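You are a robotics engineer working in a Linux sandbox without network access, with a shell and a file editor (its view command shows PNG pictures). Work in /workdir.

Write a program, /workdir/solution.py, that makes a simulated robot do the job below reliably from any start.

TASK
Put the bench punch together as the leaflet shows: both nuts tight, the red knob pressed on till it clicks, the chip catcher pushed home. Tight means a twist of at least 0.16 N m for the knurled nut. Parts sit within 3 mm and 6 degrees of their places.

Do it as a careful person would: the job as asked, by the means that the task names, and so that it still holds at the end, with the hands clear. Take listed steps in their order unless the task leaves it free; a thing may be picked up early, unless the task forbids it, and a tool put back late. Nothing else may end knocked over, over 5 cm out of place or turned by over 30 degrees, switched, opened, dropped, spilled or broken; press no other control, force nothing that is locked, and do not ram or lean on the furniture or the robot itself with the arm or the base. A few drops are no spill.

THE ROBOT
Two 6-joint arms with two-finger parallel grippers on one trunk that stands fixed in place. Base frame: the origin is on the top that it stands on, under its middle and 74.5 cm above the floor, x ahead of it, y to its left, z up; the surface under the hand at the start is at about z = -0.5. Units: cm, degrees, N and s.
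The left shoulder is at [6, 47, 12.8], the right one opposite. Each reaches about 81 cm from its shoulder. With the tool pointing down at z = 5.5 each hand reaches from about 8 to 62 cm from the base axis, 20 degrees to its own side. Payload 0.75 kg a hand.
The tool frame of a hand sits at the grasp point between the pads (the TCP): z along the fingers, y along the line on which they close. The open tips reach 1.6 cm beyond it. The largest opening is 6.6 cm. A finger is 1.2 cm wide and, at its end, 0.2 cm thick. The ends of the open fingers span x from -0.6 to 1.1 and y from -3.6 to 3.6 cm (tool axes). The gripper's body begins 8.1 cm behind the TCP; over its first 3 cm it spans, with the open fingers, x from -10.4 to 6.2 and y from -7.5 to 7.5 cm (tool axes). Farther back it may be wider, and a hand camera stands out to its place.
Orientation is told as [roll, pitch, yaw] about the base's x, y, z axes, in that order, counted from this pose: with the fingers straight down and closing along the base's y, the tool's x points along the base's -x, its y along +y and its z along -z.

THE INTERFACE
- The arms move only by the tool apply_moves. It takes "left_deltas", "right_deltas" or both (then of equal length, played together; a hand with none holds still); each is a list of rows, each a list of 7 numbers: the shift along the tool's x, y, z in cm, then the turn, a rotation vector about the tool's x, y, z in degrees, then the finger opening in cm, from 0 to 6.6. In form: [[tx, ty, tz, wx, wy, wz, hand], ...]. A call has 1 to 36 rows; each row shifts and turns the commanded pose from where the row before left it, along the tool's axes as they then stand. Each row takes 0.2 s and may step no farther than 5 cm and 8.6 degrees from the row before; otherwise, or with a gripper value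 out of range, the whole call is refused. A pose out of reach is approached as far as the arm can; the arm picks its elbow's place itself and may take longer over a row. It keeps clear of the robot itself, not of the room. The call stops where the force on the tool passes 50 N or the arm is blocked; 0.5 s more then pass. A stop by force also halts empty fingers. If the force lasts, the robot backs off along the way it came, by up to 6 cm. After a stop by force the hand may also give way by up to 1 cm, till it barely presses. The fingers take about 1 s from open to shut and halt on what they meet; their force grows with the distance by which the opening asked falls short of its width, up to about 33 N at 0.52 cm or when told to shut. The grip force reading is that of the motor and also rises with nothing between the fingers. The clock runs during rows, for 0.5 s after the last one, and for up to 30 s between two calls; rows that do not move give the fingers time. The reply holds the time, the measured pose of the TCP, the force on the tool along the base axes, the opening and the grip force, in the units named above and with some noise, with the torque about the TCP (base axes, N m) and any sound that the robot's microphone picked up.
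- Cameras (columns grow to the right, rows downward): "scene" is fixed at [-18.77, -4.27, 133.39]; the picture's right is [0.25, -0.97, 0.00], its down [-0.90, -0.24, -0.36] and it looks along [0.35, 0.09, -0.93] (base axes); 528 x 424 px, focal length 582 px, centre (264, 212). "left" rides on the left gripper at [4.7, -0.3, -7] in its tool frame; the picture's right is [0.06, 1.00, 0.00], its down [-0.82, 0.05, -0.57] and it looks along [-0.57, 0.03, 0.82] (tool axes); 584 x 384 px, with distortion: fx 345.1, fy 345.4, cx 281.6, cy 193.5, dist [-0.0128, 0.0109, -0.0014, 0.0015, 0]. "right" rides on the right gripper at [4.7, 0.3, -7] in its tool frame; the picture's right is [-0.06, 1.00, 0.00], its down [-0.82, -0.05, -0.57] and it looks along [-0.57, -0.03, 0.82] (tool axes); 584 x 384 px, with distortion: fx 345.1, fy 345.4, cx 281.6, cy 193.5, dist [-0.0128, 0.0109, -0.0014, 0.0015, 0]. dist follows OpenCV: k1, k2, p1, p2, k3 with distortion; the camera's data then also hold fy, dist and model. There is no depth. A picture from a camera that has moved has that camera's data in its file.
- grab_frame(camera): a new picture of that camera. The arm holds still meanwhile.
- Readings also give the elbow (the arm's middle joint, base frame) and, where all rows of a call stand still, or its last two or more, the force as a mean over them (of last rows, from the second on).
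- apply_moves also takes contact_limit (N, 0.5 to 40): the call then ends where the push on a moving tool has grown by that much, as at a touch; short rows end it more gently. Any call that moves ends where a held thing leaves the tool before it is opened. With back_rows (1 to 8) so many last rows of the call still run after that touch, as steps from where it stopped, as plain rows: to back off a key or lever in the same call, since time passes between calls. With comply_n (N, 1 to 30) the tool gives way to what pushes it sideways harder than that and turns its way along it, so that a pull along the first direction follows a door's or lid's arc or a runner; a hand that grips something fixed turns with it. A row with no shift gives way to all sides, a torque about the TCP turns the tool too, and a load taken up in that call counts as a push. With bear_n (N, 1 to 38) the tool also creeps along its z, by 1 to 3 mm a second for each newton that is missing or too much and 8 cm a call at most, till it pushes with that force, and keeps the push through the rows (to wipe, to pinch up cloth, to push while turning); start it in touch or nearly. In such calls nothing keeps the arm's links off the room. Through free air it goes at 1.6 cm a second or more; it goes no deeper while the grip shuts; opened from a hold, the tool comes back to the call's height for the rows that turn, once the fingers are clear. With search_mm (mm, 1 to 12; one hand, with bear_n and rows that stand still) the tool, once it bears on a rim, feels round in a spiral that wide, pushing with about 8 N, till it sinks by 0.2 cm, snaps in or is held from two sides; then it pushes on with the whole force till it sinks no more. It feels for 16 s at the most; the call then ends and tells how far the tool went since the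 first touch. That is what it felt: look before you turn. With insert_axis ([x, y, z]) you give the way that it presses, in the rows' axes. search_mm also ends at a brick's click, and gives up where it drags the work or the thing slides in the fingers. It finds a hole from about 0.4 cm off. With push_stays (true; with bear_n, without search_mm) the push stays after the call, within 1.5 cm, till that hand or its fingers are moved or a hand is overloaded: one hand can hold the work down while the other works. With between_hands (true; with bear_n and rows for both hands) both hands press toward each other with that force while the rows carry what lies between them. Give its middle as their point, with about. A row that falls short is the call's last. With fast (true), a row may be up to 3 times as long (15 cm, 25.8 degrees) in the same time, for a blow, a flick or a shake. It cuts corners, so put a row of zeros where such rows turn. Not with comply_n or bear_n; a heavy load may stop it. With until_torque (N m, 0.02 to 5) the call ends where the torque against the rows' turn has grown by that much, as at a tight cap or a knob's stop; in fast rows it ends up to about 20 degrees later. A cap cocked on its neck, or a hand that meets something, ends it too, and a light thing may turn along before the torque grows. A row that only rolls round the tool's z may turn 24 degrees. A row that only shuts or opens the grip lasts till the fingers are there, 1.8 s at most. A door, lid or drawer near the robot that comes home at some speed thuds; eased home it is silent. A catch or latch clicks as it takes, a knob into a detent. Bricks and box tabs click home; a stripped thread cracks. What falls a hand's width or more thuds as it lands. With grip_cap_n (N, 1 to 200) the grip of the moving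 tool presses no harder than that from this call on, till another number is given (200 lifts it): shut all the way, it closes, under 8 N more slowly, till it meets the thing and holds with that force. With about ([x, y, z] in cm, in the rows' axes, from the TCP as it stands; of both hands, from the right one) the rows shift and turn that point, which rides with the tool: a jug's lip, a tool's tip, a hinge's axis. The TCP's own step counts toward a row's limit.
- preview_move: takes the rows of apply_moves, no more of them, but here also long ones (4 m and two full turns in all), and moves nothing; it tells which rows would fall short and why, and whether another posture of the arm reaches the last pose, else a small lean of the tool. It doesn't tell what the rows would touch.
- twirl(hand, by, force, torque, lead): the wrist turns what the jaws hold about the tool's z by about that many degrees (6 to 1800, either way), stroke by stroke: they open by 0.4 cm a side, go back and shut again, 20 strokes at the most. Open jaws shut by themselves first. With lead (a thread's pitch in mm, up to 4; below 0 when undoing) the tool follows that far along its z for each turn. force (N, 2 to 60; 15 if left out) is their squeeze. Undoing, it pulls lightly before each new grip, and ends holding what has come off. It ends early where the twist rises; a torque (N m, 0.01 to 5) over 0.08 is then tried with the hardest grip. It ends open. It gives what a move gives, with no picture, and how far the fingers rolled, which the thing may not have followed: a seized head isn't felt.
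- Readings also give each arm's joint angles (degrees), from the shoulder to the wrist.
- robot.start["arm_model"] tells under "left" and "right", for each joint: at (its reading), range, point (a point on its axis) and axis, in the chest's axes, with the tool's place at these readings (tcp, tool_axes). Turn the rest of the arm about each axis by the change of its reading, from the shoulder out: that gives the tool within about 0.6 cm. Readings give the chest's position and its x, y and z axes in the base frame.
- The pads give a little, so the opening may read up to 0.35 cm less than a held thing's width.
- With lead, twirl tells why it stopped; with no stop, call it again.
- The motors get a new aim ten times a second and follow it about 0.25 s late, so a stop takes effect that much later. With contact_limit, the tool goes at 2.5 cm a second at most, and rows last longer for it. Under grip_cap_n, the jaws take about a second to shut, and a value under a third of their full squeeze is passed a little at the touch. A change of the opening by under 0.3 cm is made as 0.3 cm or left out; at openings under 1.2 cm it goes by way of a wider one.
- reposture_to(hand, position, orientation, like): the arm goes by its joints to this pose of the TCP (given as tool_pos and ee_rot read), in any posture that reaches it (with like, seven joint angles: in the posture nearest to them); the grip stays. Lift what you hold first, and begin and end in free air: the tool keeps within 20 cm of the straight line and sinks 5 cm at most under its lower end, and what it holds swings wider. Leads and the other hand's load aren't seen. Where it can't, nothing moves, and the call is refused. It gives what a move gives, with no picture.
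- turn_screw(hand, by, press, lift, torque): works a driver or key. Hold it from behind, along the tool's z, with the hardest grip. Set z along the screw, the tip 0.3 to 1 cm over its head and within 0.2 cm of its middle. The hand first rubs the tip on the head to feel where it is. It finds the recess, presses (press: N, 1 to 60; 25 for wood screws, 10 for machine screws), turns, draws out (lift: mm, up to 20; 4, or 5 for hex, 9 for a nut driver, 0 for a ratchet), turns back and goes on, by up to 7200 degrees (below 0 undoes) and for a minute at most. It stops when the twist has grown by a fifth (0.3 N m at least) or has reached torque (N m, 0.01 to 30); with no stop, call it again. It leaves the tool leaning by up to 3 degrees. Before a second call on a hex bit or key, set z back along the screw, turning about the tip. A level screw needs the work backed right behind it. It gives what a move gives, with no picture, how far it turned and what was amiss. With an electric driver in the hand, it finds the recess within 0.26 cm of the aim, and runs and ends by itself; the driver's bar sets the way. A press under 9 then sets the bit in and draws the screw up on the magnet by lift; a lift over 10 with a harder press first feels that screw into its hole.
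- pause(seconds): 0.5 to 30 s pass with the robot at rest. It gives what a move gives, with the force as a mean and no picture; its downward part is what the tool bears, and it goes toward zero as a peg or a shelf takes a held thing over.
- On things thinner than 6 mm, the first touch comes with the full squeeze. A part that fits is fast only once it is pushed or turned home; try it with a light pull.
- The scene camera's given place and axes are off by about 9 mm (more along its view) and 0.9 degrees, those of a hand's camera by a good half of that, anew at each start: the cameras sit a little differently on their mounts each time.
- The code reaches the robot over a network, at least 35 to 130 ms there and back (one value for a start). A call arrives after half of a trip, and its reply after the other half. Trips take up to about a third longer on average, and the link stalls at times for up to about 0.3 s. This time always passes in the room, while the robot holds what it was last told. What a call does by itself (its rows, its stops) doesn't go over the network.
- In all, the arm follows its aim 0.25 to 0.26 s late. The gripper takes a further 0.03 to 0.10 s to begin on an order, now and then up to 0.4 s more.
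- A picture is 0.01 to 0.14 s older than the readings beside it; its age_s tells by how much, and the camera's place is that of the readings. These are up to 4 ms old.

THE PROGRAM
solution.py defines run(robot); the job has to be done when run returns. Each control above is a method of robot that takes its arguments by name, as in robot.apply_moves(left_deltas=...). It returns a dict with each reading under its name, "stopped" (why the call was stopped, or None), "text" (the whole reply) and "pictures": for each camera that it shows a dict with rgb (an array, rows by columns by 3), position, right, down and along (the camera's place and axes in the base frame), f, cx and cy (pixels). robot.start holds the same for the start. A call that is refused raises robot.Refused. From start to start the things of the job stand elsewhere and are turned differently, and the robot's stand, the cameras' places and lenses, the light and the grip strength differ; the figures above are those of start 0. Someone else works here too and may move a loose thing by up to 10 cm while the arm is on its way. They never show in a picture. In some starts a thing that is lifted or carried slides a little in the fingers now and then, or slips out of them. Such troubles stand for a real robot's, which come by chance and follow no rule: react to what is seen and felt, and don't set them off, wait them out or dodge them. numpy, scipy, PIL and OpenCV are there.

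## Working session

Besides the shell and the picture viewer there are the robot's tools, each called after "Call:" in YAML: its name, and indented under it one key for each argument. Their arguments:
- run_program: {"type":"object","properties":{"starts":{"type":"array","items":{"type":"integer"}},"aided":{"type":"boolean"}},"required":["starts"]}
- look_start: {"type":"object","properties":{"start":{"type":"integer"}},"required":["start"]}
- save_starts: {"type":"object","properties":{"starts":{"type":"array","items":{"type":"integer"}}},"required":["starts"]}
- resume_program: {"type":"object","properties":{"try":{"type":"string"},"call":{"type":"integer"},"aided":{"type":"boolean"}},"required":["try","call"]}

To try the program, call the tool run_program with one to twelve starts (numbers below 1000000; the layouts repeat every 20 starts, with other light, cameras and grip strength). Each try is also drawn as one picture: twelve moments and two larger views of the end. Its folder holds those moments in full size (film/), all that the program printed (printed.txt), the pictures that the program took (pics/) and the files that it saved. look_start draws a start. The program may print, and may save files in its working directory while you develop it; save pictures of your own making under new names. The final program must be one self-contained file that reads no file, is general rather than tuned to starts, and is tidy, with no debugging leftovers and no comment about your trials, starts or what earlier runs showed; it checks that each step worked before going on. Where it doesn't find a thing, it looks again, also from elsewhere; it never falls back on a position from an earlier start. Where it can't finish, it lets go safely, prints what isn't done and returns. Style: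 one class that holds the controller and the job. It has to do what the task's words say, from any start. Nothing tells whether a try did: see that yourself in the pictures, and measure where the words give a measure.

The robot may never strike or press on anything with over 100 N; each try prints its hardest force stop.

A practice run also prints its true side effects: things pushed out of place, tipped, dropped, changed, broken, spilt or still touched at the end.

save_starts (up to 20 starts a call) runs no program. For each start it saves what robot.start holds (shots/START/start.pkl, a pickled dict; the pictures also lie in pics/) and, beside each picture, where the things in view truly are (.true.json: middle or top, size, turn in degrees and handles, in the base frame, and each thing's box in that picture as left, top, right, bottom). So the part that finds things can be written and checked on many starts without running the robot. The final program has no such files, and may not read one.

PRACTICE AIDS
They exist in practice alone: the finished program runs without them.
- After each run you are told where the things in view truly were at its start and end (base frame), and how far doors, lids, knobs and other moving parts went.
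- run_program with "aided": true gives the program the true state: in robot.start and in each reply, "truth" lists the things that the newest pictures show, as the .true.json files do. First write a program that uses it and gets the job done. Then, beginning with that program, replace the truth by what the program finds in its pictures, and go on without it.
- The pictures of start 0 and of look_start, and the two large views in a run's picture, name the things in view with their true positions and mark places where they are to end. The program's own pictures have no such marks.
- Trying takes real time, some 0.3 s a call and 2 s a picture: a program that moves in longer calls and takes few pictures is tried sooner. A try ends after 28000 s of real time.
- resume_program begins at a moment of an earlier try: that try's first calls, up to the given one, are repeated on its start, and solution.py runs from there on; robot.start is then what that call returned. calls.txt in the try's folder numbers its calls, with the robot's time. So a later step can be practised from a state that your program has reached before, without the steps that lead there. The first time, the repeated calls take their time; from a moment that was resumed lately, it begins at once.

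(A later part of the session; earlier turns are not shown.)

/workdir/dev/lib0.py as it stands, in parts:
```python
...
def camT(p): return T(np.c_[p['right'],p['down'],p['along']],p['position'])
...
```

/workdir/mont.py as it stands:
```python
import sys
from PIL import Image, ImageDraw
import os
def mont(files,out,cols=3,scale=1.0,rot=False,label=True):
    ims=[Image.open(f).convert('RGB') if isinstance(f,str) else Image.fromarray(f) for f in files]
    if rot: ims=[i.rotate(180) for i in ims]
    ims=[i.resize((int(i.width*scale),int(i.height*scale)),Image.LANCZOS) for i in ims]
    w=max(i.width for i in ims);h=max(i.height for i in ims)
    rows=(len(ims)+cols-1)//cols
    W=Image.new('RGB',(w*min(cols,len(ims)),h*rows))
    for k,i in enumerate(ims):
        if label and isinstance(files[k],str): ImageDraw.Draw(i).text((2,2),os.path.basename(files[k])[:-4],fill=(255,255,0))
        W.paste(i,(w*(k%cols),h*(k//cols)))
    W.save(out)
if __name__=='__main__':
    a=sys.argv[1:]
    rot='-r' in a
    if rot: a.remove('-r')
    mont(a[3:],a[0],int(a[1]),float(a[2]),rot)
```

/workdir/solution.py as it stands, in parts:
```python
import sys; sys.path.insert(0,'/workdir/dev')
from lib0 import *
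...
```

Call:
run_program:
  starts: [0]
  aided: true

```text
start 0: the program ran to its end; ended at 174 s after 145 calls; force stops 0; side effects: none; picture: runs/003_start0/film.png
truly, at the start (base frame, cm): bench punch base middle [31.2, 5.2, 5.4], turned 178.0 degrees; chip catcher middle [26.9, 46.1, 1.2], turned -37.0 degrees; guide block middle [45.5, 35.6, 2.2], turned -88.0 degrees; press bar middle [37.9, 35.2, 2.3], turned -88.0 degrees; die bush middle [22.0, -19.5, 1.1], turned -13.0 degrees; punch spring middle [41.4, -25.4, 1.5], turned -176.0 degrees; cutter pin middle [24.7, -24.1, 2.6], turned -132.0 degrees; die bush middle [35.0, -19.0, 1.2], turned 79.0 degrees; punch spring middle [43.8, -9.1, 0.7], turned 133.0 degrees; cutter pin middle [40.6, -20.7, 2.6], turned 80.0 degrees; knurled nut middle [22.7, -9.1, 0.2], turned -113.0 degrees; knurled nut middle [32.1, -11.3, 0.6], turned 56.0 degrees; palm knob middle [26.6, 29.7, 1.6], turned 29.0 degrees; punch parts board middle [35.2, -20.6, 1.3], turned -92.0 degrees; punch bar board middle [35.7, 35.1, 0.4], turned -88.0 degrees; punch leaflet middle [62.3, 17.1, 12.7], turned -92.0 degrees
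truly, at the end (base frame, cm): bench punch base middle [31.2, 5.2, 5.4], turned 178.0 degrees; chip catcher middle [26.9, 46.1, 1.2], turned -37.0 degrees; guide block middle [45.5, 35.6, 2.2], turned -88.0 degrees; press bar middle [37.9, 35.2, 2.3], turned -88.0 degrees; die bush middle [22.0, -19.5, 1.1], turned -13.0 degrees; cutter pin middle [24.7, -24.1, 2.6], turned -132.0 degrees; die bush middle [35.0, -19.0, 1.2], turned 79.0 degrees; punch spring middle [43.8, -9.1, 0.7], turned 133.0 degrees; cutter pin middle [40.6, -20.7, 2.6], turned 80.0 degrees; knurled nut middle [22.7, -9.1, 0.2], turned -113.0 degrees; knurled nut middle [32.1, -11.3, 0.6], turned 56.0 degrees; palm knob middle [26.6, 29.7, 1.6], turned 29.0 degrees; punch parts board middle [35.2, -20.6, 1.3], turned -92.0 degrees; punch bar board middle [35.7, 35.1, 0.4], turned -88.0 degrees; punch leaflet middle [62.3, 17.1, 12.7], turned -92.0 degrees
!! left [30.6  6.7 18.4] [0.68 1.96 0.28] None ['left hand out of reach, approached as far as the arm can: row 13 (row 13: joint 5 at its end (1 is at the shoulder); short by 0.8 cm and 3.0 degrees)', "left joints allow a turn about the tool's z of: [150.0, -190.0]"]
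!! left [29.9 14.8 38.2] [  1.01  -2.52 -10.45] None ['left hand out of reach, approached as far as the arm can: row 1 (row 1: joint 5 at its end (1 is at the shoulder); short by 2.1 cm and 0.0 degrees)', "left joints allow a turn about the tool's z of: [130.0, -210.0]"]
```

```bash
cd /workdir; cat > dev/v.py <<'EOF'
import sys,pickle,glob; sys.path.insert(0,'/workdir'); sys.path.insert(0,'/workdir/dev')
import numpy as np, cv2
from mont import mont
from lib0 import *
np.set_printoptions(precision=3,suppress=True,linewidth=170)
def load(n,k=0):
    return pickle.load(open(sorted(glob.glob(f'/workdir/runs/{n:03d}_*/data.pkl'))[k],'rb'))
def show(ims,cols=3,scale=1.0,rot=True,out='/workdir/tmp/a.png',gamma=0.7,labels=None):
    o=[]
    for k,i in enumerate(ims):
        i=(255*(np.asarray(i)/255.)**gamma).astype(np.uint8)
        if rot: i=np.ascontiguousarray(i[::-1,::-1])
        if labels is not None: cv2.putText(i,str(labels[k]),(2,14),0,0.5,(255,255,0),1)
        o.append(i)
    mont(o,out,cols,scale)
EOF
python3 -c "
import sys; sys.path.insert(0,'dev')
from v import *
D=load(3);P=D['pics']
print([(i,p['tag']) for i,p in enumerate(P)])
I=[0,2,4,7,9,19]
show([P[i]['rgb'] for i in I],2,1.3,labels=I)
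"
```

```text
[(0, 'base'), (1, 'base'), (2, 'base'), (3, 'base'), (4, 'base'), (5, 'base'), (6, 'base'), (7, 'base'), (8, 'base'), (9, 'base'), (10, 'base'), (11, 'base'), (12, 'base'), (13, 'base'), (14, 'base'), (15, 'base'), (16, 'base'), (17, 'base'), (18, 'base'), (19, 'base'), (20, 'palm knob'), (21, 'palm knob'), (22, 'press bar'), (23, 'press bar'), (24, 'guide block'), (25, 'guide block'), (26, 'chip catcher'), (27, 'chip catcher'), (28, 'chip catcher'), (29, 'fing'), (30, 'fing'), (31, 'fing'), (32, 'fing'), (33, 'fing'), (34, 'die bush'), (35, 'die bush'), (36, 'die bush'), (37, 'die bush'), (38, 'punch spring'), (39, 'punch spring'), (40, 'punch spring'), (41, 'punch spring'), (42, 'cutter pin'), (43, 'cutter pin'), (44, 'knurled nut'), (45, 'knurled nut'), (46, 'knurled nut'), (47, 'knurled nut')]
```

View /workdir/tmp/a.png

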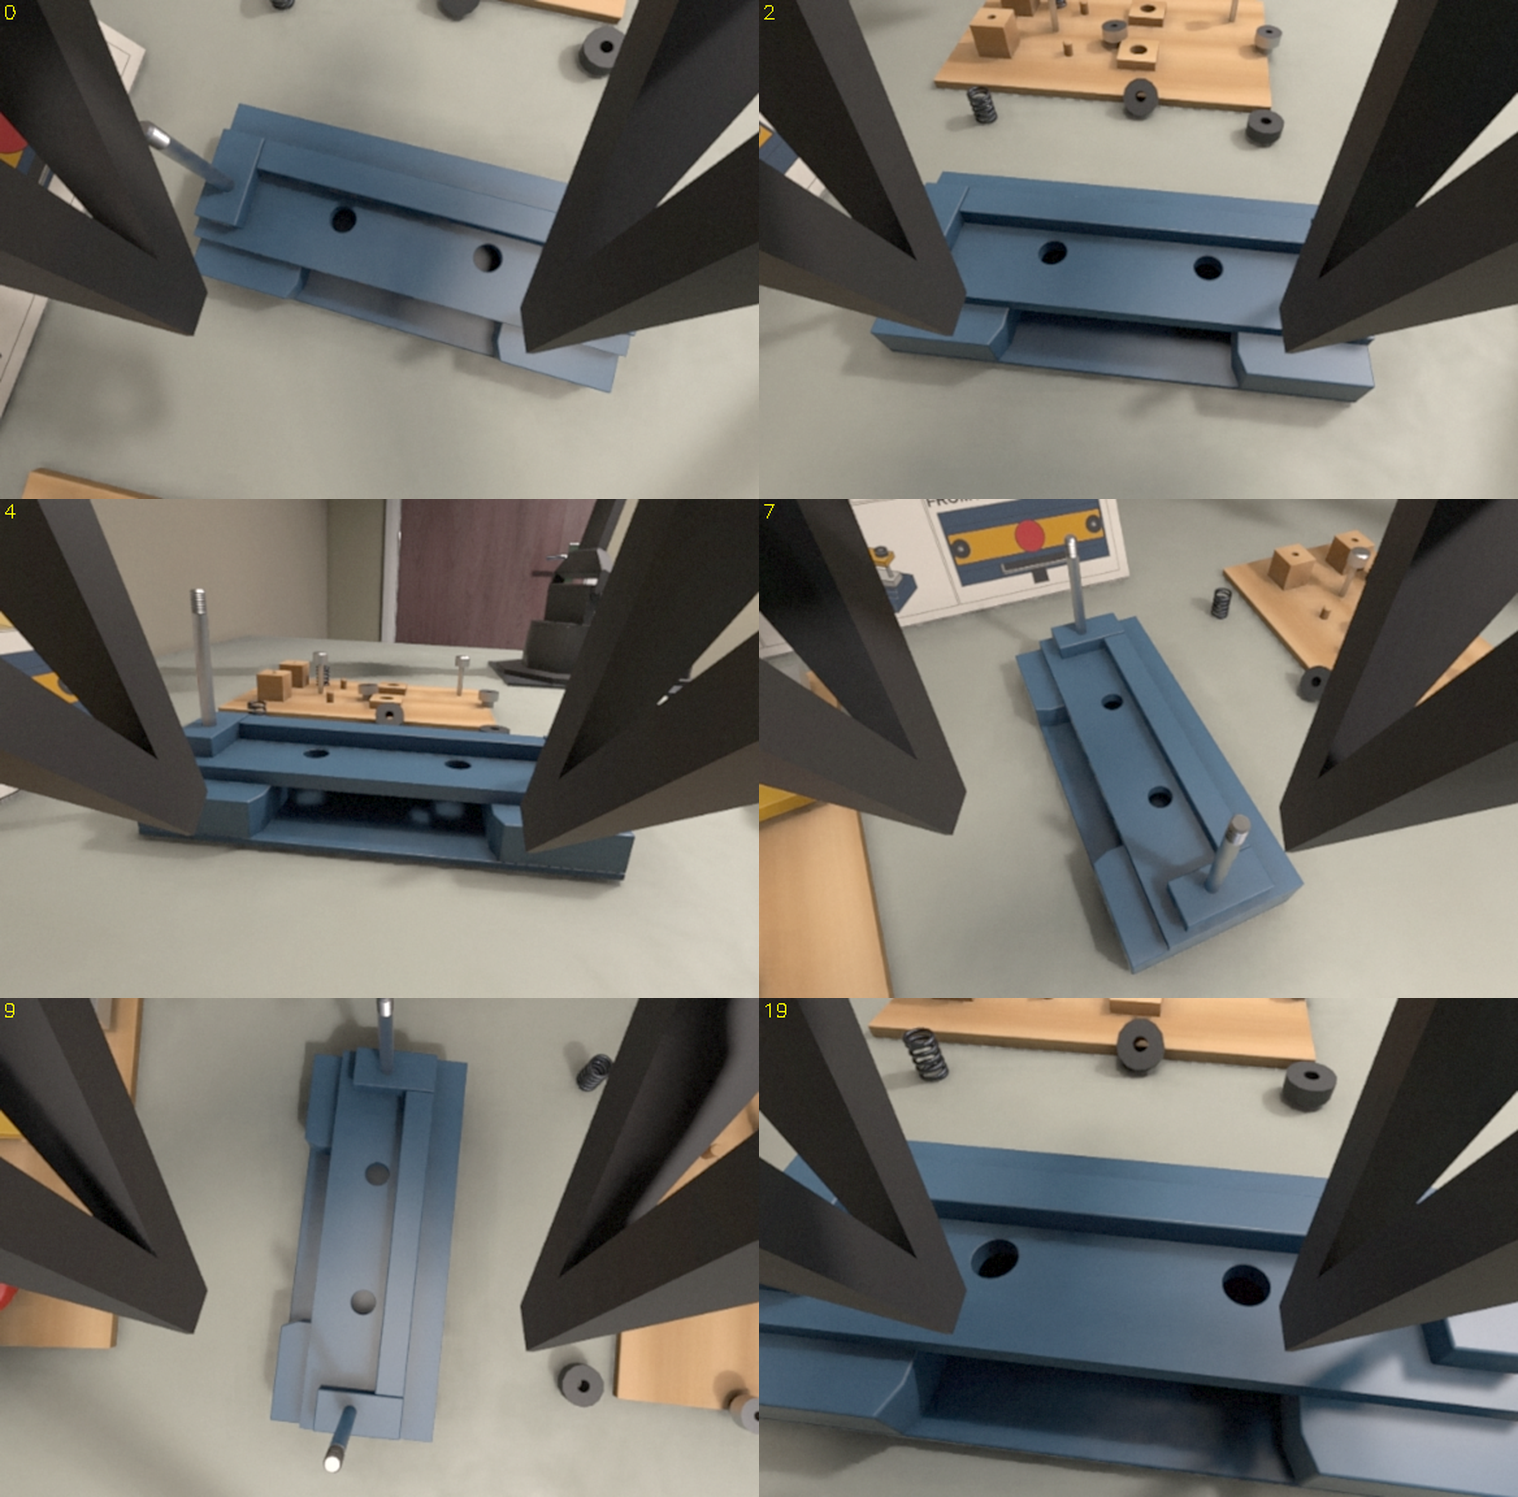

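```bash
cd /workdir && python3 -c "
import sys; sys.path.insert(0,'dev')
from v import *
D=load(3);P=D['pics']
I=[20,22,23,25,26,27,28,31,33]
show([P[i]['rgb'] for i in I],3,0.95,labels=I)
I=[35,36,37,40,41,42,43,44,45,47,21,39]
show([cv2.resize(P[i]['rgb'][110:280,200:370],None,fx=2.3,fy=2.3,interpolation=cv2.INTER_CUBIC) for i in I],4,1,labels=I,out='tmp/b.png')
"
```

```text
(no output)
```

View /workdir/tmp/a.png

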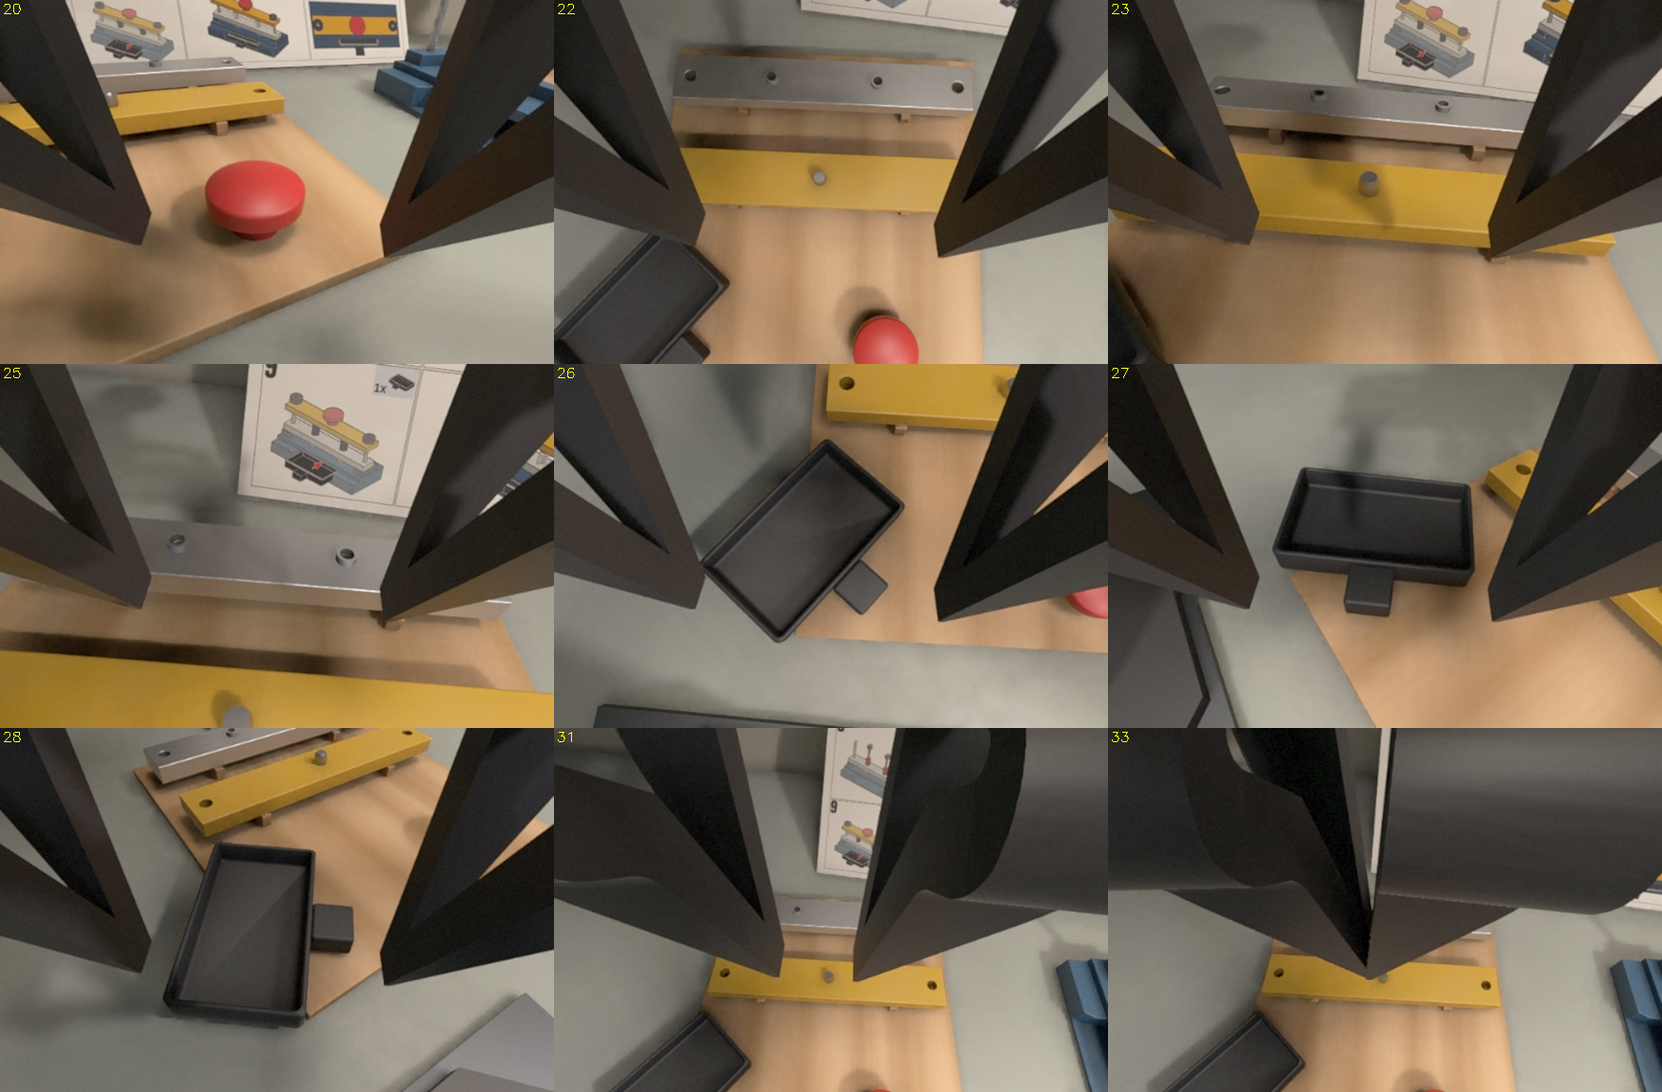

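View /workdir/tmp/b.png

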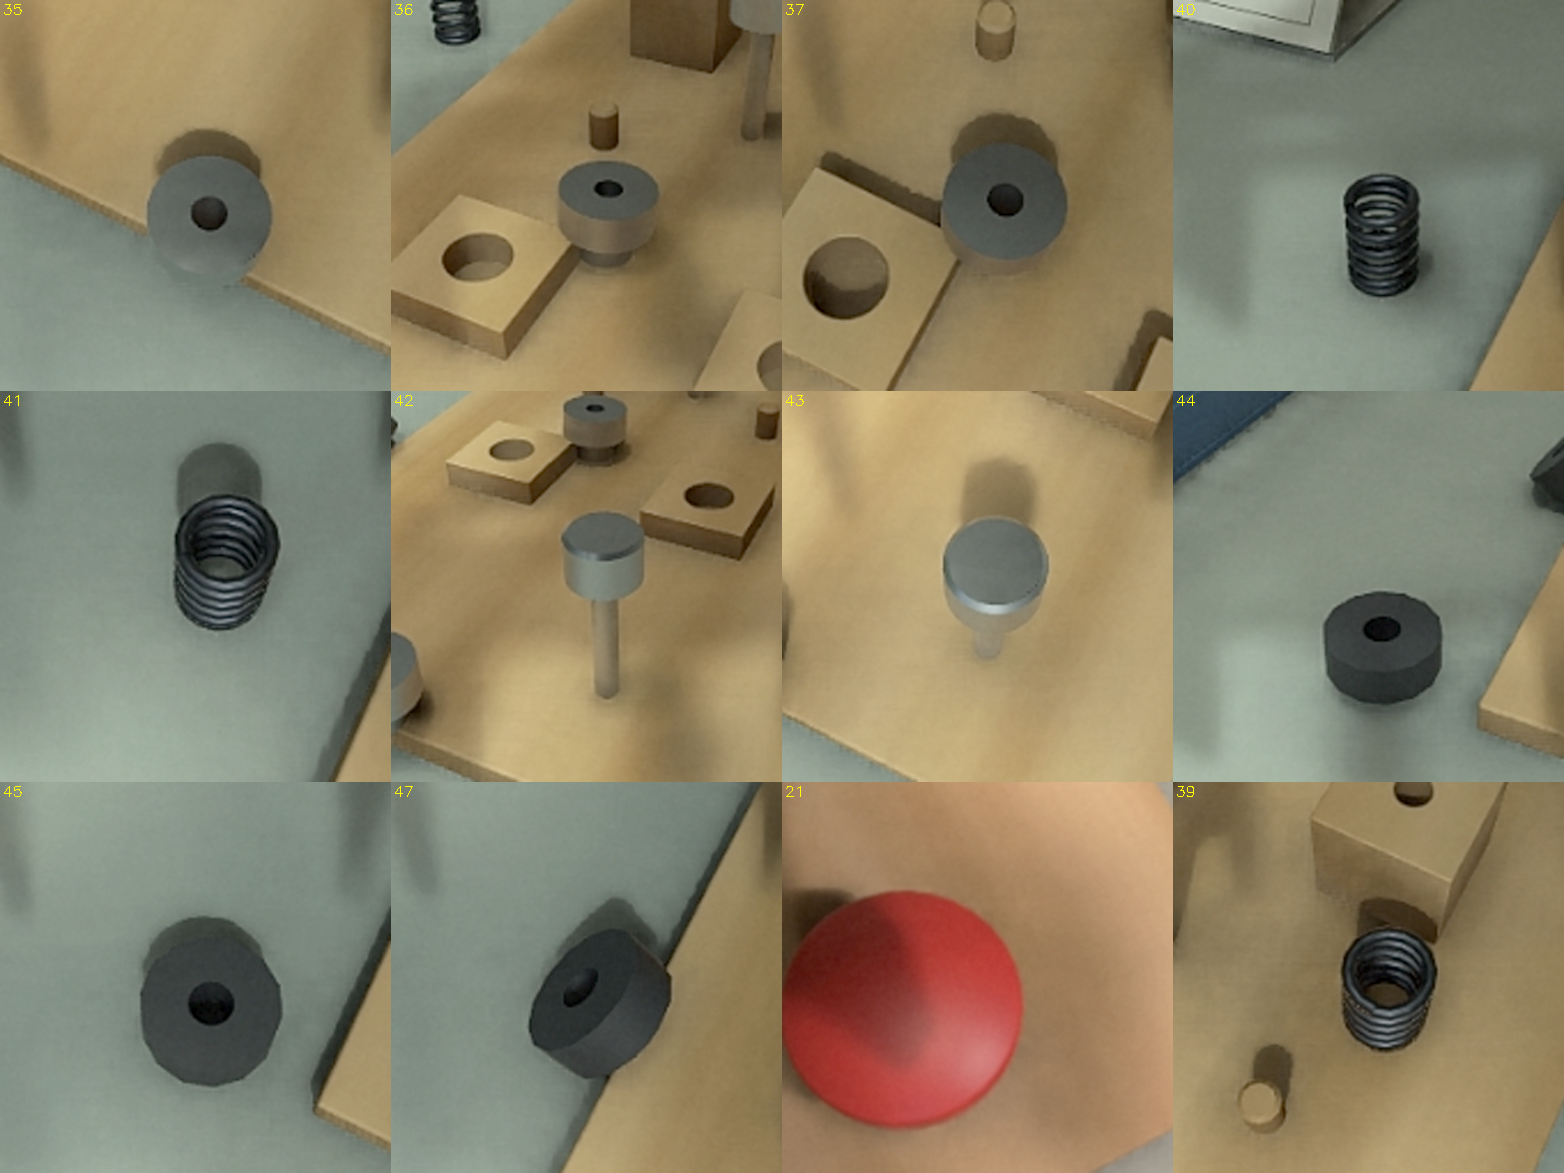

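```bash
cd /workdir && cat > dev/ba0.py <<'EOF'
from v import *
from scipy.optimize import least_squares
D=load(3);P=D['pics']
names=dict(z1=2.6,z2=3.4,z3=4.6,yh=0,xh=4,xp=10,xi=9,xo=11.5,yf=-2,yb=3,yd=-3,xd=11.6,xm=6,xs=5.5,ys=-4)
obs={0:((0,0),{'-11.8,5,z1':(239,104),'11.8,-5,z1':(612,391),'-xh,yh,z2':(343,219),'xh,yh,z2':(487,258),'-xi,yb,z3':(264,141),'-xi,yf,z3':(239,226),'-xo,yb,z3':(224,129),'-xo,yf,z3':(196,213),'-xd,yd,z2':(193,234),'xd,yd,z2':(627,354),'-xm,-5,z1':(288,297),'-xs,ys,z1':(301,288)}),
7:((759,499),{'-11.8,5,z1':(1136,618),'-11.8,-5,z1':(1017,656),'11.8,-5,z1':(1133,967),'11.8,5,z1':(1302,883),'-xh,yh,z2':(1112,702),'xh,yh,z2':(1160,797),'-xo,yf,z3':(1052,630),'-xi,yf,z3':(1060,648),'-xi,yb,z3':(1124,631),'-xo,yb,z3':(1114,614),'xi,yf,z3':(1168,883),'xo,yf,z3':(1188,926),'xo,yb,z3':(1272,887),'-xd,yd,z2':(1040,645),'xd,yd,z2':(1168,943),'-xp,yh,11.9':(1071,537),'xp,yh,11.9':(1240,824)}),
9:((0,998),{'-11.8,5,z1':(467,1063),'-11.8,-5,z1':(315,1054),'11.8,-5,z1':(271,1420),'11.8,5,z1':(433,1441),'-xh,yh,z2':(377,1174),'xh,yh,z2':(363,1302),'-xo,yf,z3':(356,1049),'-xi,yf,z3':(353,1086),'-xi,yb,z3':(434,1092),'-xo,yb,z3':(436,1054),'xi,yf,z3':(319,1387),'xo,yf,z3':(314,1429),'xo,yb,z3':(401,1439),'xi,yb,z3':(403,1396),'-xd,yd,z2':(341,1051),'xd,yd,z2':(300,1424),'xp,yh,11.9':(332,1464),'-xm,-5,z1':(305,1141),'-xs,ys,z1':(318,1150),'xm,-5,z1':(282,1329),'xs,ys,z1':(294,1322)})}
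B=T(Rot.from_euler('z',178,degrees=True).as_matrix(),[31.2,5.2,-0.53])
def dT(v): return T(Rot.from_rotvec(v[3:]).as_matrix(),v[:3])
def res(x):
    g=dict(zip(names,x));o=[]
    for j,(k,(org,pts)) in enumerate(obs.items()):
        p=P[k];C=np.linalg.inv(camT(p)@dT(x[len(names)+6*j:][:6]))@B
        X=np.array([eval(e,{},g) for e in pts]);uv=np.array([583.5,383.5])-(np.array(list(pts.values()))+.5-org)/1.3
        Y=X@C[:3,:3].T+C[:3,3]
        o.append((Y[:,:2]/Y[:,2:]*p['f']+[p['cx'],p['cy']]-uv).ravel())
    return np.concatenate(o)
r=least_squares(res,np.r_[list(names.values()),np.zeros(18)])
print({k:round(float(v),2) for k,v in zip(names,r.x)},r.fun.std())
print(r.x[len(names):].reshape(3,6)*[1,1,1,57,57,57])
EOF
cd dev; python3 ba0.py; python3 -c "
from v import *
D=load(3);P=D['pics']
show([cv2.resize(P[i]['rgb'][y0:y0+190,x0:x0+260],None,fx=3,fy=3,interpolation=cv2.INTER_CUBIC) for i,x0,y0 in [(7,120,0),(4,300,80),(11,150,20),(15,200,20)]],2,1,gamma=0.55)
"
```

```text
{'z1': 2.69, 'z2': 3.33, 'z3': 4.34, 'yh': -0.04, 'xh': 3.98, 'xp': 10.16, 'xi': 9.09, 'xo': 11.44, 'yf': -2.0, 'yb': 2.87, 'yd': -3.07, 'xd': 11.68, 'xm': 5.98, 'xs': 5.45, 'ys': -4.21} 1.0411036077009719
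[[-0.453  0.955  0.761  0.986 -0.966 -0.738]
 [-1.024  0.449  0.232  0.836 -0.498 -1.797]
 [-1.155  0.103  0.517  0.7   -0.075 -1.179]]
```

View /workdir/tmp/a.png

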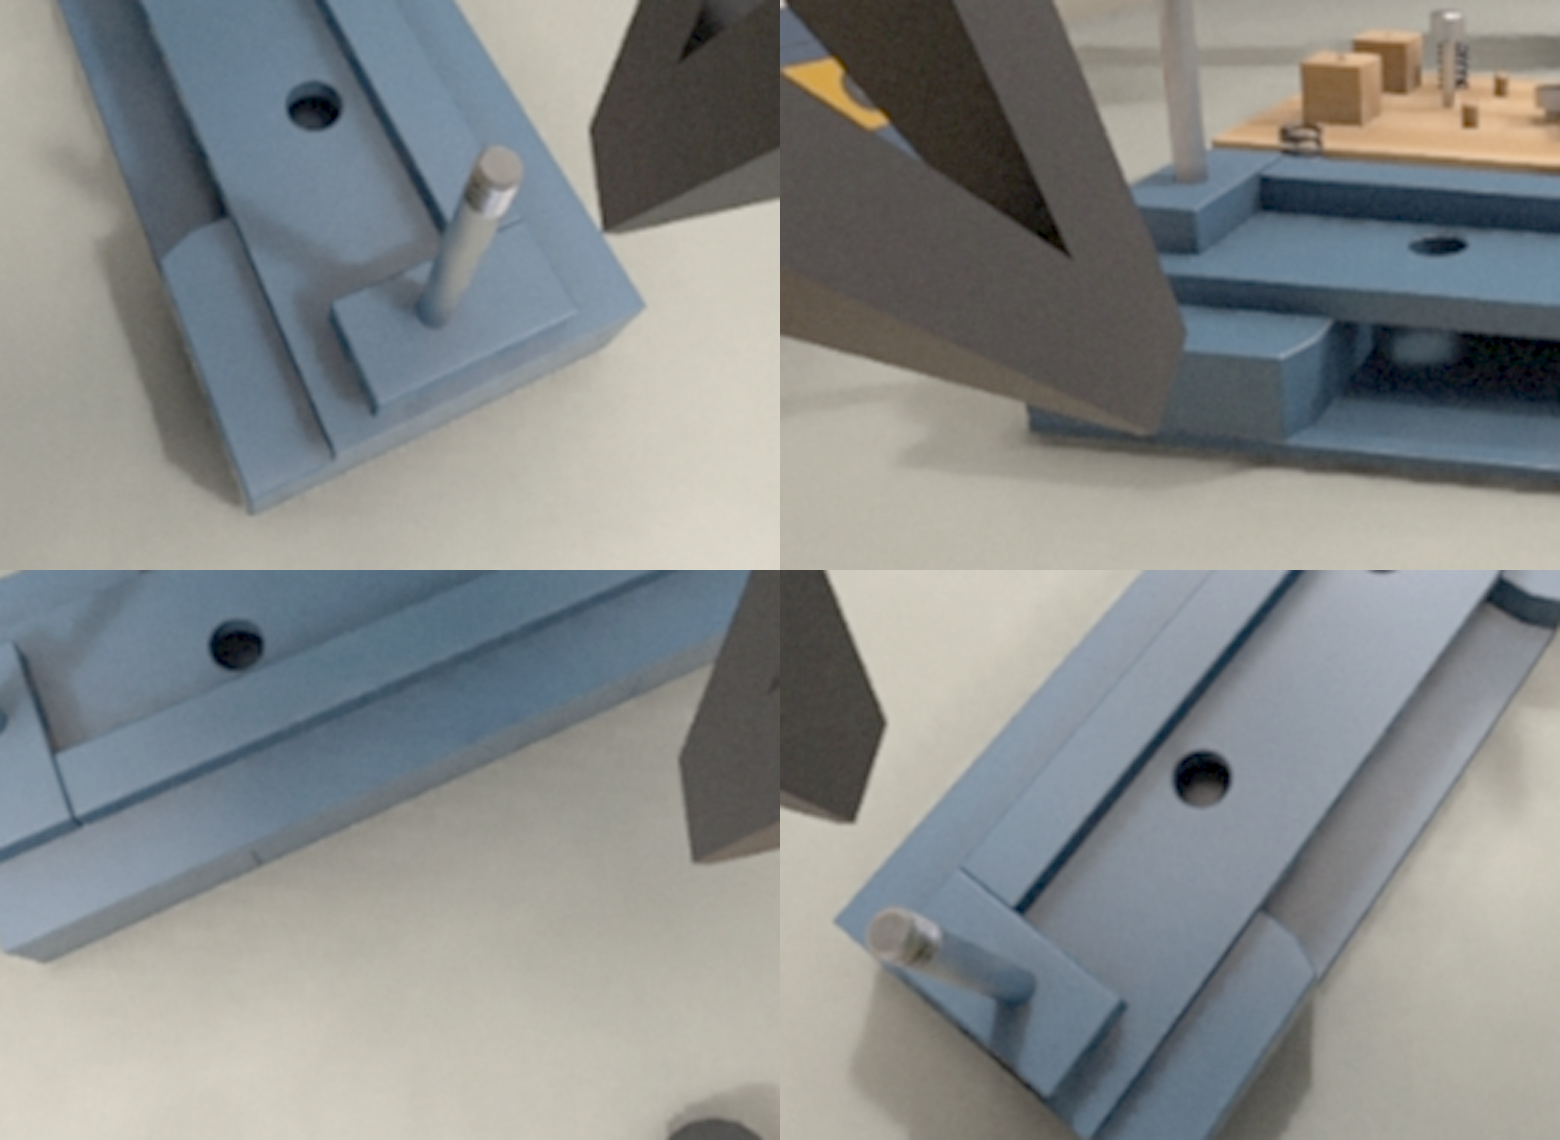

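```bash
mkdir -p /workdir/src && cd /workdir && cat > src/a_math.py <<'EOF'
import itertools
from types import SimpleNamespace as Record

import cv2
import numpy as np
from numpy.linalg import inv, norm
from scipy.optimize import least_squares
from scipy.spatial.transform import Rotation

EX, EY, EZ = np.eye(3)
DEG = np.pi / 180


# ---------------------------------------------------------------------------- poses (4 x 4, cm)

def frame(rotation=np.eye(3), position=(0, 0, 0)):
    pose = np.eye(4)
    pose[:3, :3], pose[:3, 3] = rotation, position
    return pose


def shift(*offset):
    return frame(position=np.hstack(offset))


def turn(axis, degrees):
    return frame(cv2.Rodrigues(np.asarray(axis, float) * degrees * DEG)[0])


def from_twist(twist):
    """Pose from a shift (cm) and a rotation vector (degrees)."""
    return frame(cv2.Rodrigues(np.asarray(twist[3:], float) * DEG)[0], twist[:3])


def to_twist(pose):
    return np.r_[pose[:3, 3], Rotation.from_matrix(pose[:3, :3]).as_rotvec(degrees=True)]


def apply(pose, points):
    return np.asarray(points, float) @ pose[:3, :3].T + pose[:3, 3]


def unit(vectors):
    return vectors / np.maximum(norm(vectors, axis=-1, keepdims=True), 1e-9)


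def angle_between(a, b):
    return np.arccos(np.clip(unit(a) @ unit(b), -1, 1)) / DEG


def swing(a, b):
    """The smallest rotation that takes direction a to direction b."""
    axis = np.cross(unit(a), unit(b))
    if norm(axis) < 1e-9:
        axis = np.cross(a, [0.6, 0.8, 0.1])
    return turn(unit(axis), angle_between(a, b))


def about(point, motion):
    return shift(point) @ motion @ shift(-np.asarray(point, float))


def heading(vector):
    return np.arctan2(vector[1], vector[0]) / DEG


def blend(a, b, share):
    rotation = to_twist(inv(a) @ b)[3:] * share
    return frame(a[:3, :3] @ turn(rotation, 1)[:3, :3], a[:3, 3] + share * (b[:3, 3] - a[:3, 3]))
EOF
cat > src/b_edges.py <<'EOF'


# ---------------------------------------------------------------------------- shapes and their edges

def make_shape(boxes=(), rods=(), rings=(), lines=(), spacing=0.3):
    """A rigid thing made of boxes (x0, x1, y0, y1, z0, z1) and upright rods (x, y, r, z0, z1).

    rings (x, y, r, z) and lines (from, to) are further edges, such as the mouths of holes.
    """
    boxes, rods = np.reshape(boxes, (-1, 3, 2)).astype(float), np.reshape(rods, (-1, 5)).astype(float)
    shape = Record(boxes=boxes, rods=rods, spacing=spacing)
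    points, tangents = [], []

    def along(a, b):
        count = max(2, int(norm(b - a) / spacing))
        return a + np.outer((np.arange(count) + 0.5) / count, b - a)

    for box, axis, i, j in itertools.product(boxes, range(3), (0, 1), (0, 1)):
        u, v = (axis + 1) % 3, (axis + 2) % 3
        ends = np.zeros((2, 3))
        ends[:, axis], ends[:, u], ends[:, v] = box[axis], box[u, i], box[v, j]
        edge = along(*ends)
        filled = sum(distance_to(shape, edge + a * np.eye(3)[u] + b * np.eye(3)[v]) < 0
                     for a in (-0.02, 0.02) for b in (-0.02, 0.02))
        points.append(edge[filled % 2 == 1])
        tangents.append(np.tile(np.eye(3)[axis], (len(points[-1]), 1)))
    for a, b in np.reshape(lines, (-1, 2, 3)).astype(float):
        points.append(along(a, b))
        tangents.append(np.tile(unit(b - a), (len(points[-1]), 1)))
    for x, y, radius, z in [*rings, *((*rod[:3], z) for rod in rods for z in rod[3:])]:
        angles = np.linspace(0, 2 * np.pi, max(20, int(2 * np.pi * radius / spacing)), endpoint=False)
        outward = np.c_[np.cos(angles), np.sin(angles), 0 * angles]
        points.append([x, y, z] + radius * outward)
        tangents.append(np.cross(EZ, outward))
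    shape.points, shape.tangents = np.vstack(points), np.vstack(tangents)
    return shape


def distance_to(shape, points):
    """Signed distance from points in the shape's own frame to its surface."""
    nearest = np.full(len(points), np.inf)
    excesses = [np.maximum(box[:, 0] - points, points - box[:, 1]) for box in shape.boxes]
    excesses += [np.c_[np.hypot(points[:, 0] - x, points[:, 1] - y) - radius,
                       np.maximum(z0 - points[:, 2], points[:, 2] - z1)] for x, y, radius, z0, z1 in shape.rods]
    for excess in excesses:
        nearest = np.minimum(nearest, norm(np.maximum(excess, 0), axis=1) + np.minimum(excess.max(1), 0))
    return nearest


def hidden_by(shape, points, eye, margin):
    """Which of the points the shape, grown by margin, hides from the eye (all in the shape's frame)."""
    rays = eye - points
    rays[np.abs(rays) < 1e-9] = 1e-9
    hidden = np.zeros(len(points), bool)
    for box in shape.boxes:
        a, b = (box[:, 0] - margin - points) / rays, (box[:, 1] + margin - points) / rays
        hidden |= np.maximum(np.minimum(a, b).max(1), 0) < np.minimum(np.maximum(a, b).min(1), 1)
    for x, y, radius, z0, z1 in shape.rods:
        offset, square = points[:, :2] - [x, y], (rays[:, :2] ** 2).sum(1)
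        middle = -(offset * rays[:, :2]).sum(1) / square
        half = np.sqrt(np.maximum(middle ** 2 - ((offset ** 2).sum(1) - (radius + margin) ** 2) / square, 0))
        a, b = (z0 - margin - points[:, 2]) / rays[:, 2], (z1 + margin - points[:, 2]) / rays[:, 2]
        hidden |= (np.maximum(np.maximum(np.minimum(a, b), middle - half), 0)
                   < np.minimum(np.minimum(np.maximum(a, b), middle + half), 1))
    return hidden


def outline(shape, eye):
    """Points and tangents of the edges that a shape shows to an eye given in its own frame."""
    points, tangents = [shape.points], [shape.tangents]
    for x, y, radius, z0, z1 in shape.rods:
        offset = eye[:2] - [x, y]
        if norm(offset) > 1.5 * radius:
            count = max(2, int((z1 - z0) / shape.spacing))
            heights = z0 + (np.arange(count) + 0.5) / count * (z1 - z0)
            for side in (-1, 1):
                angle = np.arctan2(offset[1], offset[0]) + side * np.arccos(radius / norm(offset))
                points.append([x + radius * np.cos(angle), y + radius * np.sin(angle), 0] + np.outer(heights, EZ))
                tangents.append(np.tile(EZ, (count, 1)))
    points, tangents = np.vstack(points), np.vstack(tangents)
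    seen = ~hidden_by(shape, points, eye, -0.015)
    return points[seen], tangents[seen]


# ---------------------------------------------------------------------------- fitting shapes to pictures

def make_view(picture):
    """An undistorted picture, with its tones compressed so that edges in shade count as well."""
    lens = np.array([[picture["f"], 0, picture["cx"] - 0.5],
                     [0, picture.get("fy", picture["f"]), picture["cy"] - 0.5], [0, 0, 1]])
    rgb = np.asarray(picture["rgb"], np.float32)
    if "dist" in picture:
        maps = cv2.initUndistortRectifyMap(lens, np.asarray(picture["dist"], float), None, lens,
                                           rgb.shape[1::-1], cv2.CV_32FC1)
        rgb = np.clip(cv2.remap(rgb, *maps, cv2.INTER_CUBIC, borderMode=cv2.BORDER_REPLICATE), 0, 255)
    red, green, blue = cv2.split(np.log(cv2.GaussianBlur(rgb, (0, 0), 0.7) + 60))
    tones = cv2.merge([(red + 2 * green + blue) / 4, 1.2 * (red - blue), 1.2 * (green - (red + blue) / 2)])
    return Record(rgb=rgb, tones=tones, lens=lens, free=np.ones(rgb.shape[:2], np.uint8), blockers=[])


def project(view, points):
    return points[..., :2] / np.maximum(points[..., 2:], 0.1) * view.lens.diagonal()[:2] + view.lens[:2, 2]


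def sample(image, pixels, border=cv2.BORDER_REPLICATE):
    pixels = np.asarray(pixels, np.float32)
    values = cv2.remap(image, pixels.reshape(len(pixels), -1, 2), None, cv2.INTER_LINEAR, borderMode=border)
    return values.reshape(pixels.shape[:-1] + image.shape[2:])


def in_sight(view, points, own=None):
    """Which points (camera frame) lie in the picture, hidden neither by the fingers nor by a known thing."""
    seen = points[:, 2] > 2
    if seen.any():
        seen &= sample(view.free, project(view, points), cv2.BORDER_CONSTANT) > 0
    for thing, thing_from_camera in view.blockers:
        if thing is not own and seen.any():
            seen[seen] = ~hidden_by(thing.shape, apply(thing_from_camera, points[seen]), thing_from_camera[:3, 3], 0.03)
    return seen


def visible_edges(view, thing, camera_from_thing):
    """Edge points of a thing that a view should show: (own frame, pixels, normals in the picture)."""
    points, tangents = outline(thing.shape, inv(camera_from_thing)[:3, 3])
    local = apply(camera_from_thing, points)
    seen = in_sight(view, local, thing)
    points, local = points[seen], local[seen]
    pixels = project(view, local)
    run = unit(project(view, local + 0.01 * tangents[seen] @ camera_from_thing[:3, :3].T) - pixels)
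    return points, pixels, run[:, ::-1] * [-1, 1]


def edge_strength(view, pixels, normals, reach):
    """Contrast across each edge point, every half pixel from -reach to reach along its normal."""
    offsets = np.arange(-reach - 0.5, reach + 0.75, 0.5)
    spots = pixels[:, None] + offsets[:, None] * normals[:, None]
    run = (normals[:, ::-1] * [1, -1])[:, None]
    profile = sum(sample(view.tones, spots + side * run) for side in (-1.2, 0, 1.2)) / 3
    return offsets[1:-1], norm(profile[:, 2:] - profile[:, :-2], axis=2)


def nearest_edges(view, pixels, normals, reach):
    """For each edge point, how far along its normal the likeliest real edge lies, and a weight for it."""
    offsets, strength = edge_strength(view, pixels, normals, reach)
    left, middle, right = strength[:, :-2], strength[:, 1:-1], strength[:, 2:]
    merit = np.where((middle >= left) & (middle > right) & (middle > 0.012), np.sqrt(np.minimum(middle, 0.15)), 0)
    best = np.arange(len(pixels)), np.argmax(merit * np.exp(-(offsets[1:-1] / reach) ** 2), axis=1)
    bend = np.minimum(left[best] - 2 * middle[best] + right[best], -1e-6)
    found = offsets[1:-1][best[1]] + np.clip(0.25 * (left[best] - right[best]) / bend, -0.25, 0.25)
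    return found, np.minimum(merit[best] ** 2 / 0.05, 1)


def fit_pose(pose, sightings, spread, reaches=(8, 5, 3, 2, 2), prior=None):
    """Adjust a pose until model edges lie on the edges in the pictures.

    A sighting (view, thing, before, after) has the thing at before @ pose @ after in the view's camera frame.
    spread is how far (cm, degrees, along the pose's own axes) the result may plausibly lie from prior.
    Returns the pose, the share of edge points that met an edge, their number, and the covariance.
    """
    prior = pose if prior is None else prior
    stiffness = np.diag(1 / np.asarray(spread, float) ** 2)
    result = Record(pose=pose, share=0.0, count=0, covariance=inv(stiffness))
    for reach in reaches:
        slopes, gaps, weights = [], [], []
        for view, thing, before, after in sightings:
            mount = before @ pose
            points, pixels, normals = visible_edges(view, thing, mount @ after)
            if len(points):
                points = apply(after, points)
                local = apply(mount, points)
                pull = normals * view.lens.diagonal()[:2] / local[:, 2:]
                pull = np.c_[pull, -(pull * local[:, :2]).sum(1) / local[:, 2]] @ mount[:3, :3]
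                gap, weight = nearest_edges(view, pixels, normals, reach)
                slopes.append(np.c_[pull, np.cross(points, pull) * DEG])
                gaps.append(gap)
                weights.append(weight)
        if not gaps:
            break
        slopes, gaps, weights = np.vstack(slopes), np.hstack(gaps), np.hstack(weights)
        strayed, step, noise = to_twist(inv(prior) @ pose), np.zeros(6), max(1.0, reach / 3)
        for scale in np.maximum(np.array([1, 0.5, 0.3, 0.2, 0.2]) * reach, 0.5):
            trust = weights / (1 + ((gaps - slopes @ step) / scale) ** 2) ** 2 / noise ** 2
            normal = slopes.T @ (slopes * trust[:, None]) + stiffness
            step = np.linalg.solve(normal, slopes.T @ (trust * gaps) - stiffness @ strayed)
        pose = pose @ from_twist(step)
        met = np.sqrt(weights) * (np.abs(gaps - slopes @ step) < 1.0)
        result = Record(pose=pose, share=met.mean(), count=met.sum(), covariance=inv(normal))
    return result
EOF
cat >> dev/v.py <<'EOF'
def src(*names):
    g={}
    for f in sorted(glob.glob('/workdir/src/*.py')):
        if not names or os.path.basename(f)[0] in names: exec(compile(open(f).read(),f,'exec'),g)
    return {k:v for k,v in g.items() if not k.startswith('__')}
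def draw(view,pix,box=None,zoom=2,colors=((255,0,0),(0,255,0),(0,255,255),(255,0,255),(255,255,0))):
    im=np.clip(view.rgb,0,255).astype(np.uint8)
    if box is not None:
        x0,y0,w,h=[int(b) for b in box]
        im=cv2.copyMakeBorder(im,1000,1000,1000,1000,cv2.BORDER_CONSTANT)[y0+1000:y0+1000+h,x0+1000:x0+1000+w]
    else: x0=y0=0
    im=cv2.resize(im,None,fx=zoom,fy=zoom,interpolation=cv2.INTER_CUBIC)
    for k,P in enumerate(pix):
        for u,v in P:
            u=int(round((u-x0+.5)*zoom-.5));v=int(round((v-y0+.5)*zoom-.5))
            if 0<=u<im.shape[1] and 0<=v<im.shape[0]: im[v:v+1+(zoom>=2),u:u+1+(zoom>=2)]=colors[k%len(colors)]
    return im
EOF
cat > dev/ba1.py <<'EOF'
from v import *
globals().update(src('a','b'))
D=load(3);P=D['pics'][:20]
par=dict(z0=.5,z1=2.65,z2=3.35,z3=4.35,xh=4,xp=10.16,xi=9.05,xo=11.4,yf=-2,yb=2.85,yd=-3.05,xd=11.8,xm=6,xs=5.5,ys=-4.2,yk=1.3,yl=2.85,ye=5,rh=.7,rp=.48,zt=11.9)
def base(z0,z1,z2,z3,xh,xp,xi,xo,yf,yb,yd,xd,xm,xs,ys,yk,yl,ye,rh,rp,zt):
    return make_shape(boxes=[(-11.8,11.8,-5,5,0,z0),(-11.8,-xm,-5,5,z0,z1),(xm,11.8,-5,5,z0,z1),(-xm,xm,3,5,z0,z1),(-xm,-xs,ys,3,z0,z1),(xs,xm,ys,3,z0,z1),(-11.8,11.8,yd,5,z1,z2),(-xo,-xi,yf,yb,z2,z3),(xi,xo,yf,yb,z2,z3),(-xi,xi,yk,yl,z2,z3)],rods=[(-xp,0,rp,z3,zt),(xp,0,rp,z3,zt)],rings=[(-xh,0,rh,z2),(xh,0,rh,z2)])
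th=Record(shape=base(**par))
B=T(Rot.from_euler('z',178,degrees=True).as_matrix(),[31.2,5.2,-0.53])
ims=[]
for k,p in enumerate(P):
    V=make_view(p)
    C=inv(camT(p)@from_twist([-.8,.5,.5,.8,-.5,-1.2]))@B
    r=fit_pose(C,[(V,th,np.eye(4),np.eye(4))],[2,2,2,4,4,4],(20,14,8,5,3,2,2))
    print(k,round(r.share,2),to_twist(inv(camT(p))@B@inv(r.pose)))
    ims.append(draw(V,[visible_edges(V,th,r.pose)[1]],(90,20,400,330),2))
show([ims[i] for i in (2,7,11,15)],2)
EOF
cd dev; python3 ba1.py
```

```text
0 0.54 [-0.848 -0.189  0.642 -1.702 -0.482 -1.098]
1 0.52 [-0.801 -0.022  0.674 -1.673 -0.355 -1.241]
2 0.5 [-0.851  0.503  0.605 -0.45   0.17  -1.425]
3 0.44 [-1.638  0.854  0.563  0.587  2.402 -1.346]
4 0.43 [-0.832  0.391  0.672  0.275  0.019 -1.193]
5 0.53 [-1.245  0.913  0.645  0.366  0.717 -1.285]
6 0.65 [-0.264  0.333  0.534 -0.362 -1.9   -2.16 ]
7 0.67 [-0.523  0.169  0.283  0.268 -1.671 -2.486]
8 0.73 [-0.511  0.104  0.232  0.83  -1.679 -2.234]
9 0.71 [-0.282  0.203  0.409  0.798 -2.072 -1.63 ]
10 0.62 [-0.976  0.493  0.195  2.374 -0.166 -1.671]
11 0.48 [-1.345  0.619  0.292  2.881  1.429 -1.249]
12 0.57 [-0.086  0.682  0.123  2.912 -0.754 -1.27 ]
13 0.74 [-0.485  0.319  0.423  0.849 -1.84  -2.263]
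14 0.59 [-0.992  0.092  0.778 -1.333  1.051 -0.687]
15 0.69 [-1.231  0.51   0.798  0.038  2.335 -0.184]
16 0.62 [ 0.444  0.335  0.671 -0.623 -2.119 -0.974]
17 0.67 [-0.587 -0.479  0.729 -2.066 -0.505 -0.765]
18 0.57 [-0.873  0.048  0.68  -1.575 -0.128 -1.426]
19 0.5 [-0.854  0.059  0.723 -1.743  0.195 -1.635]
```

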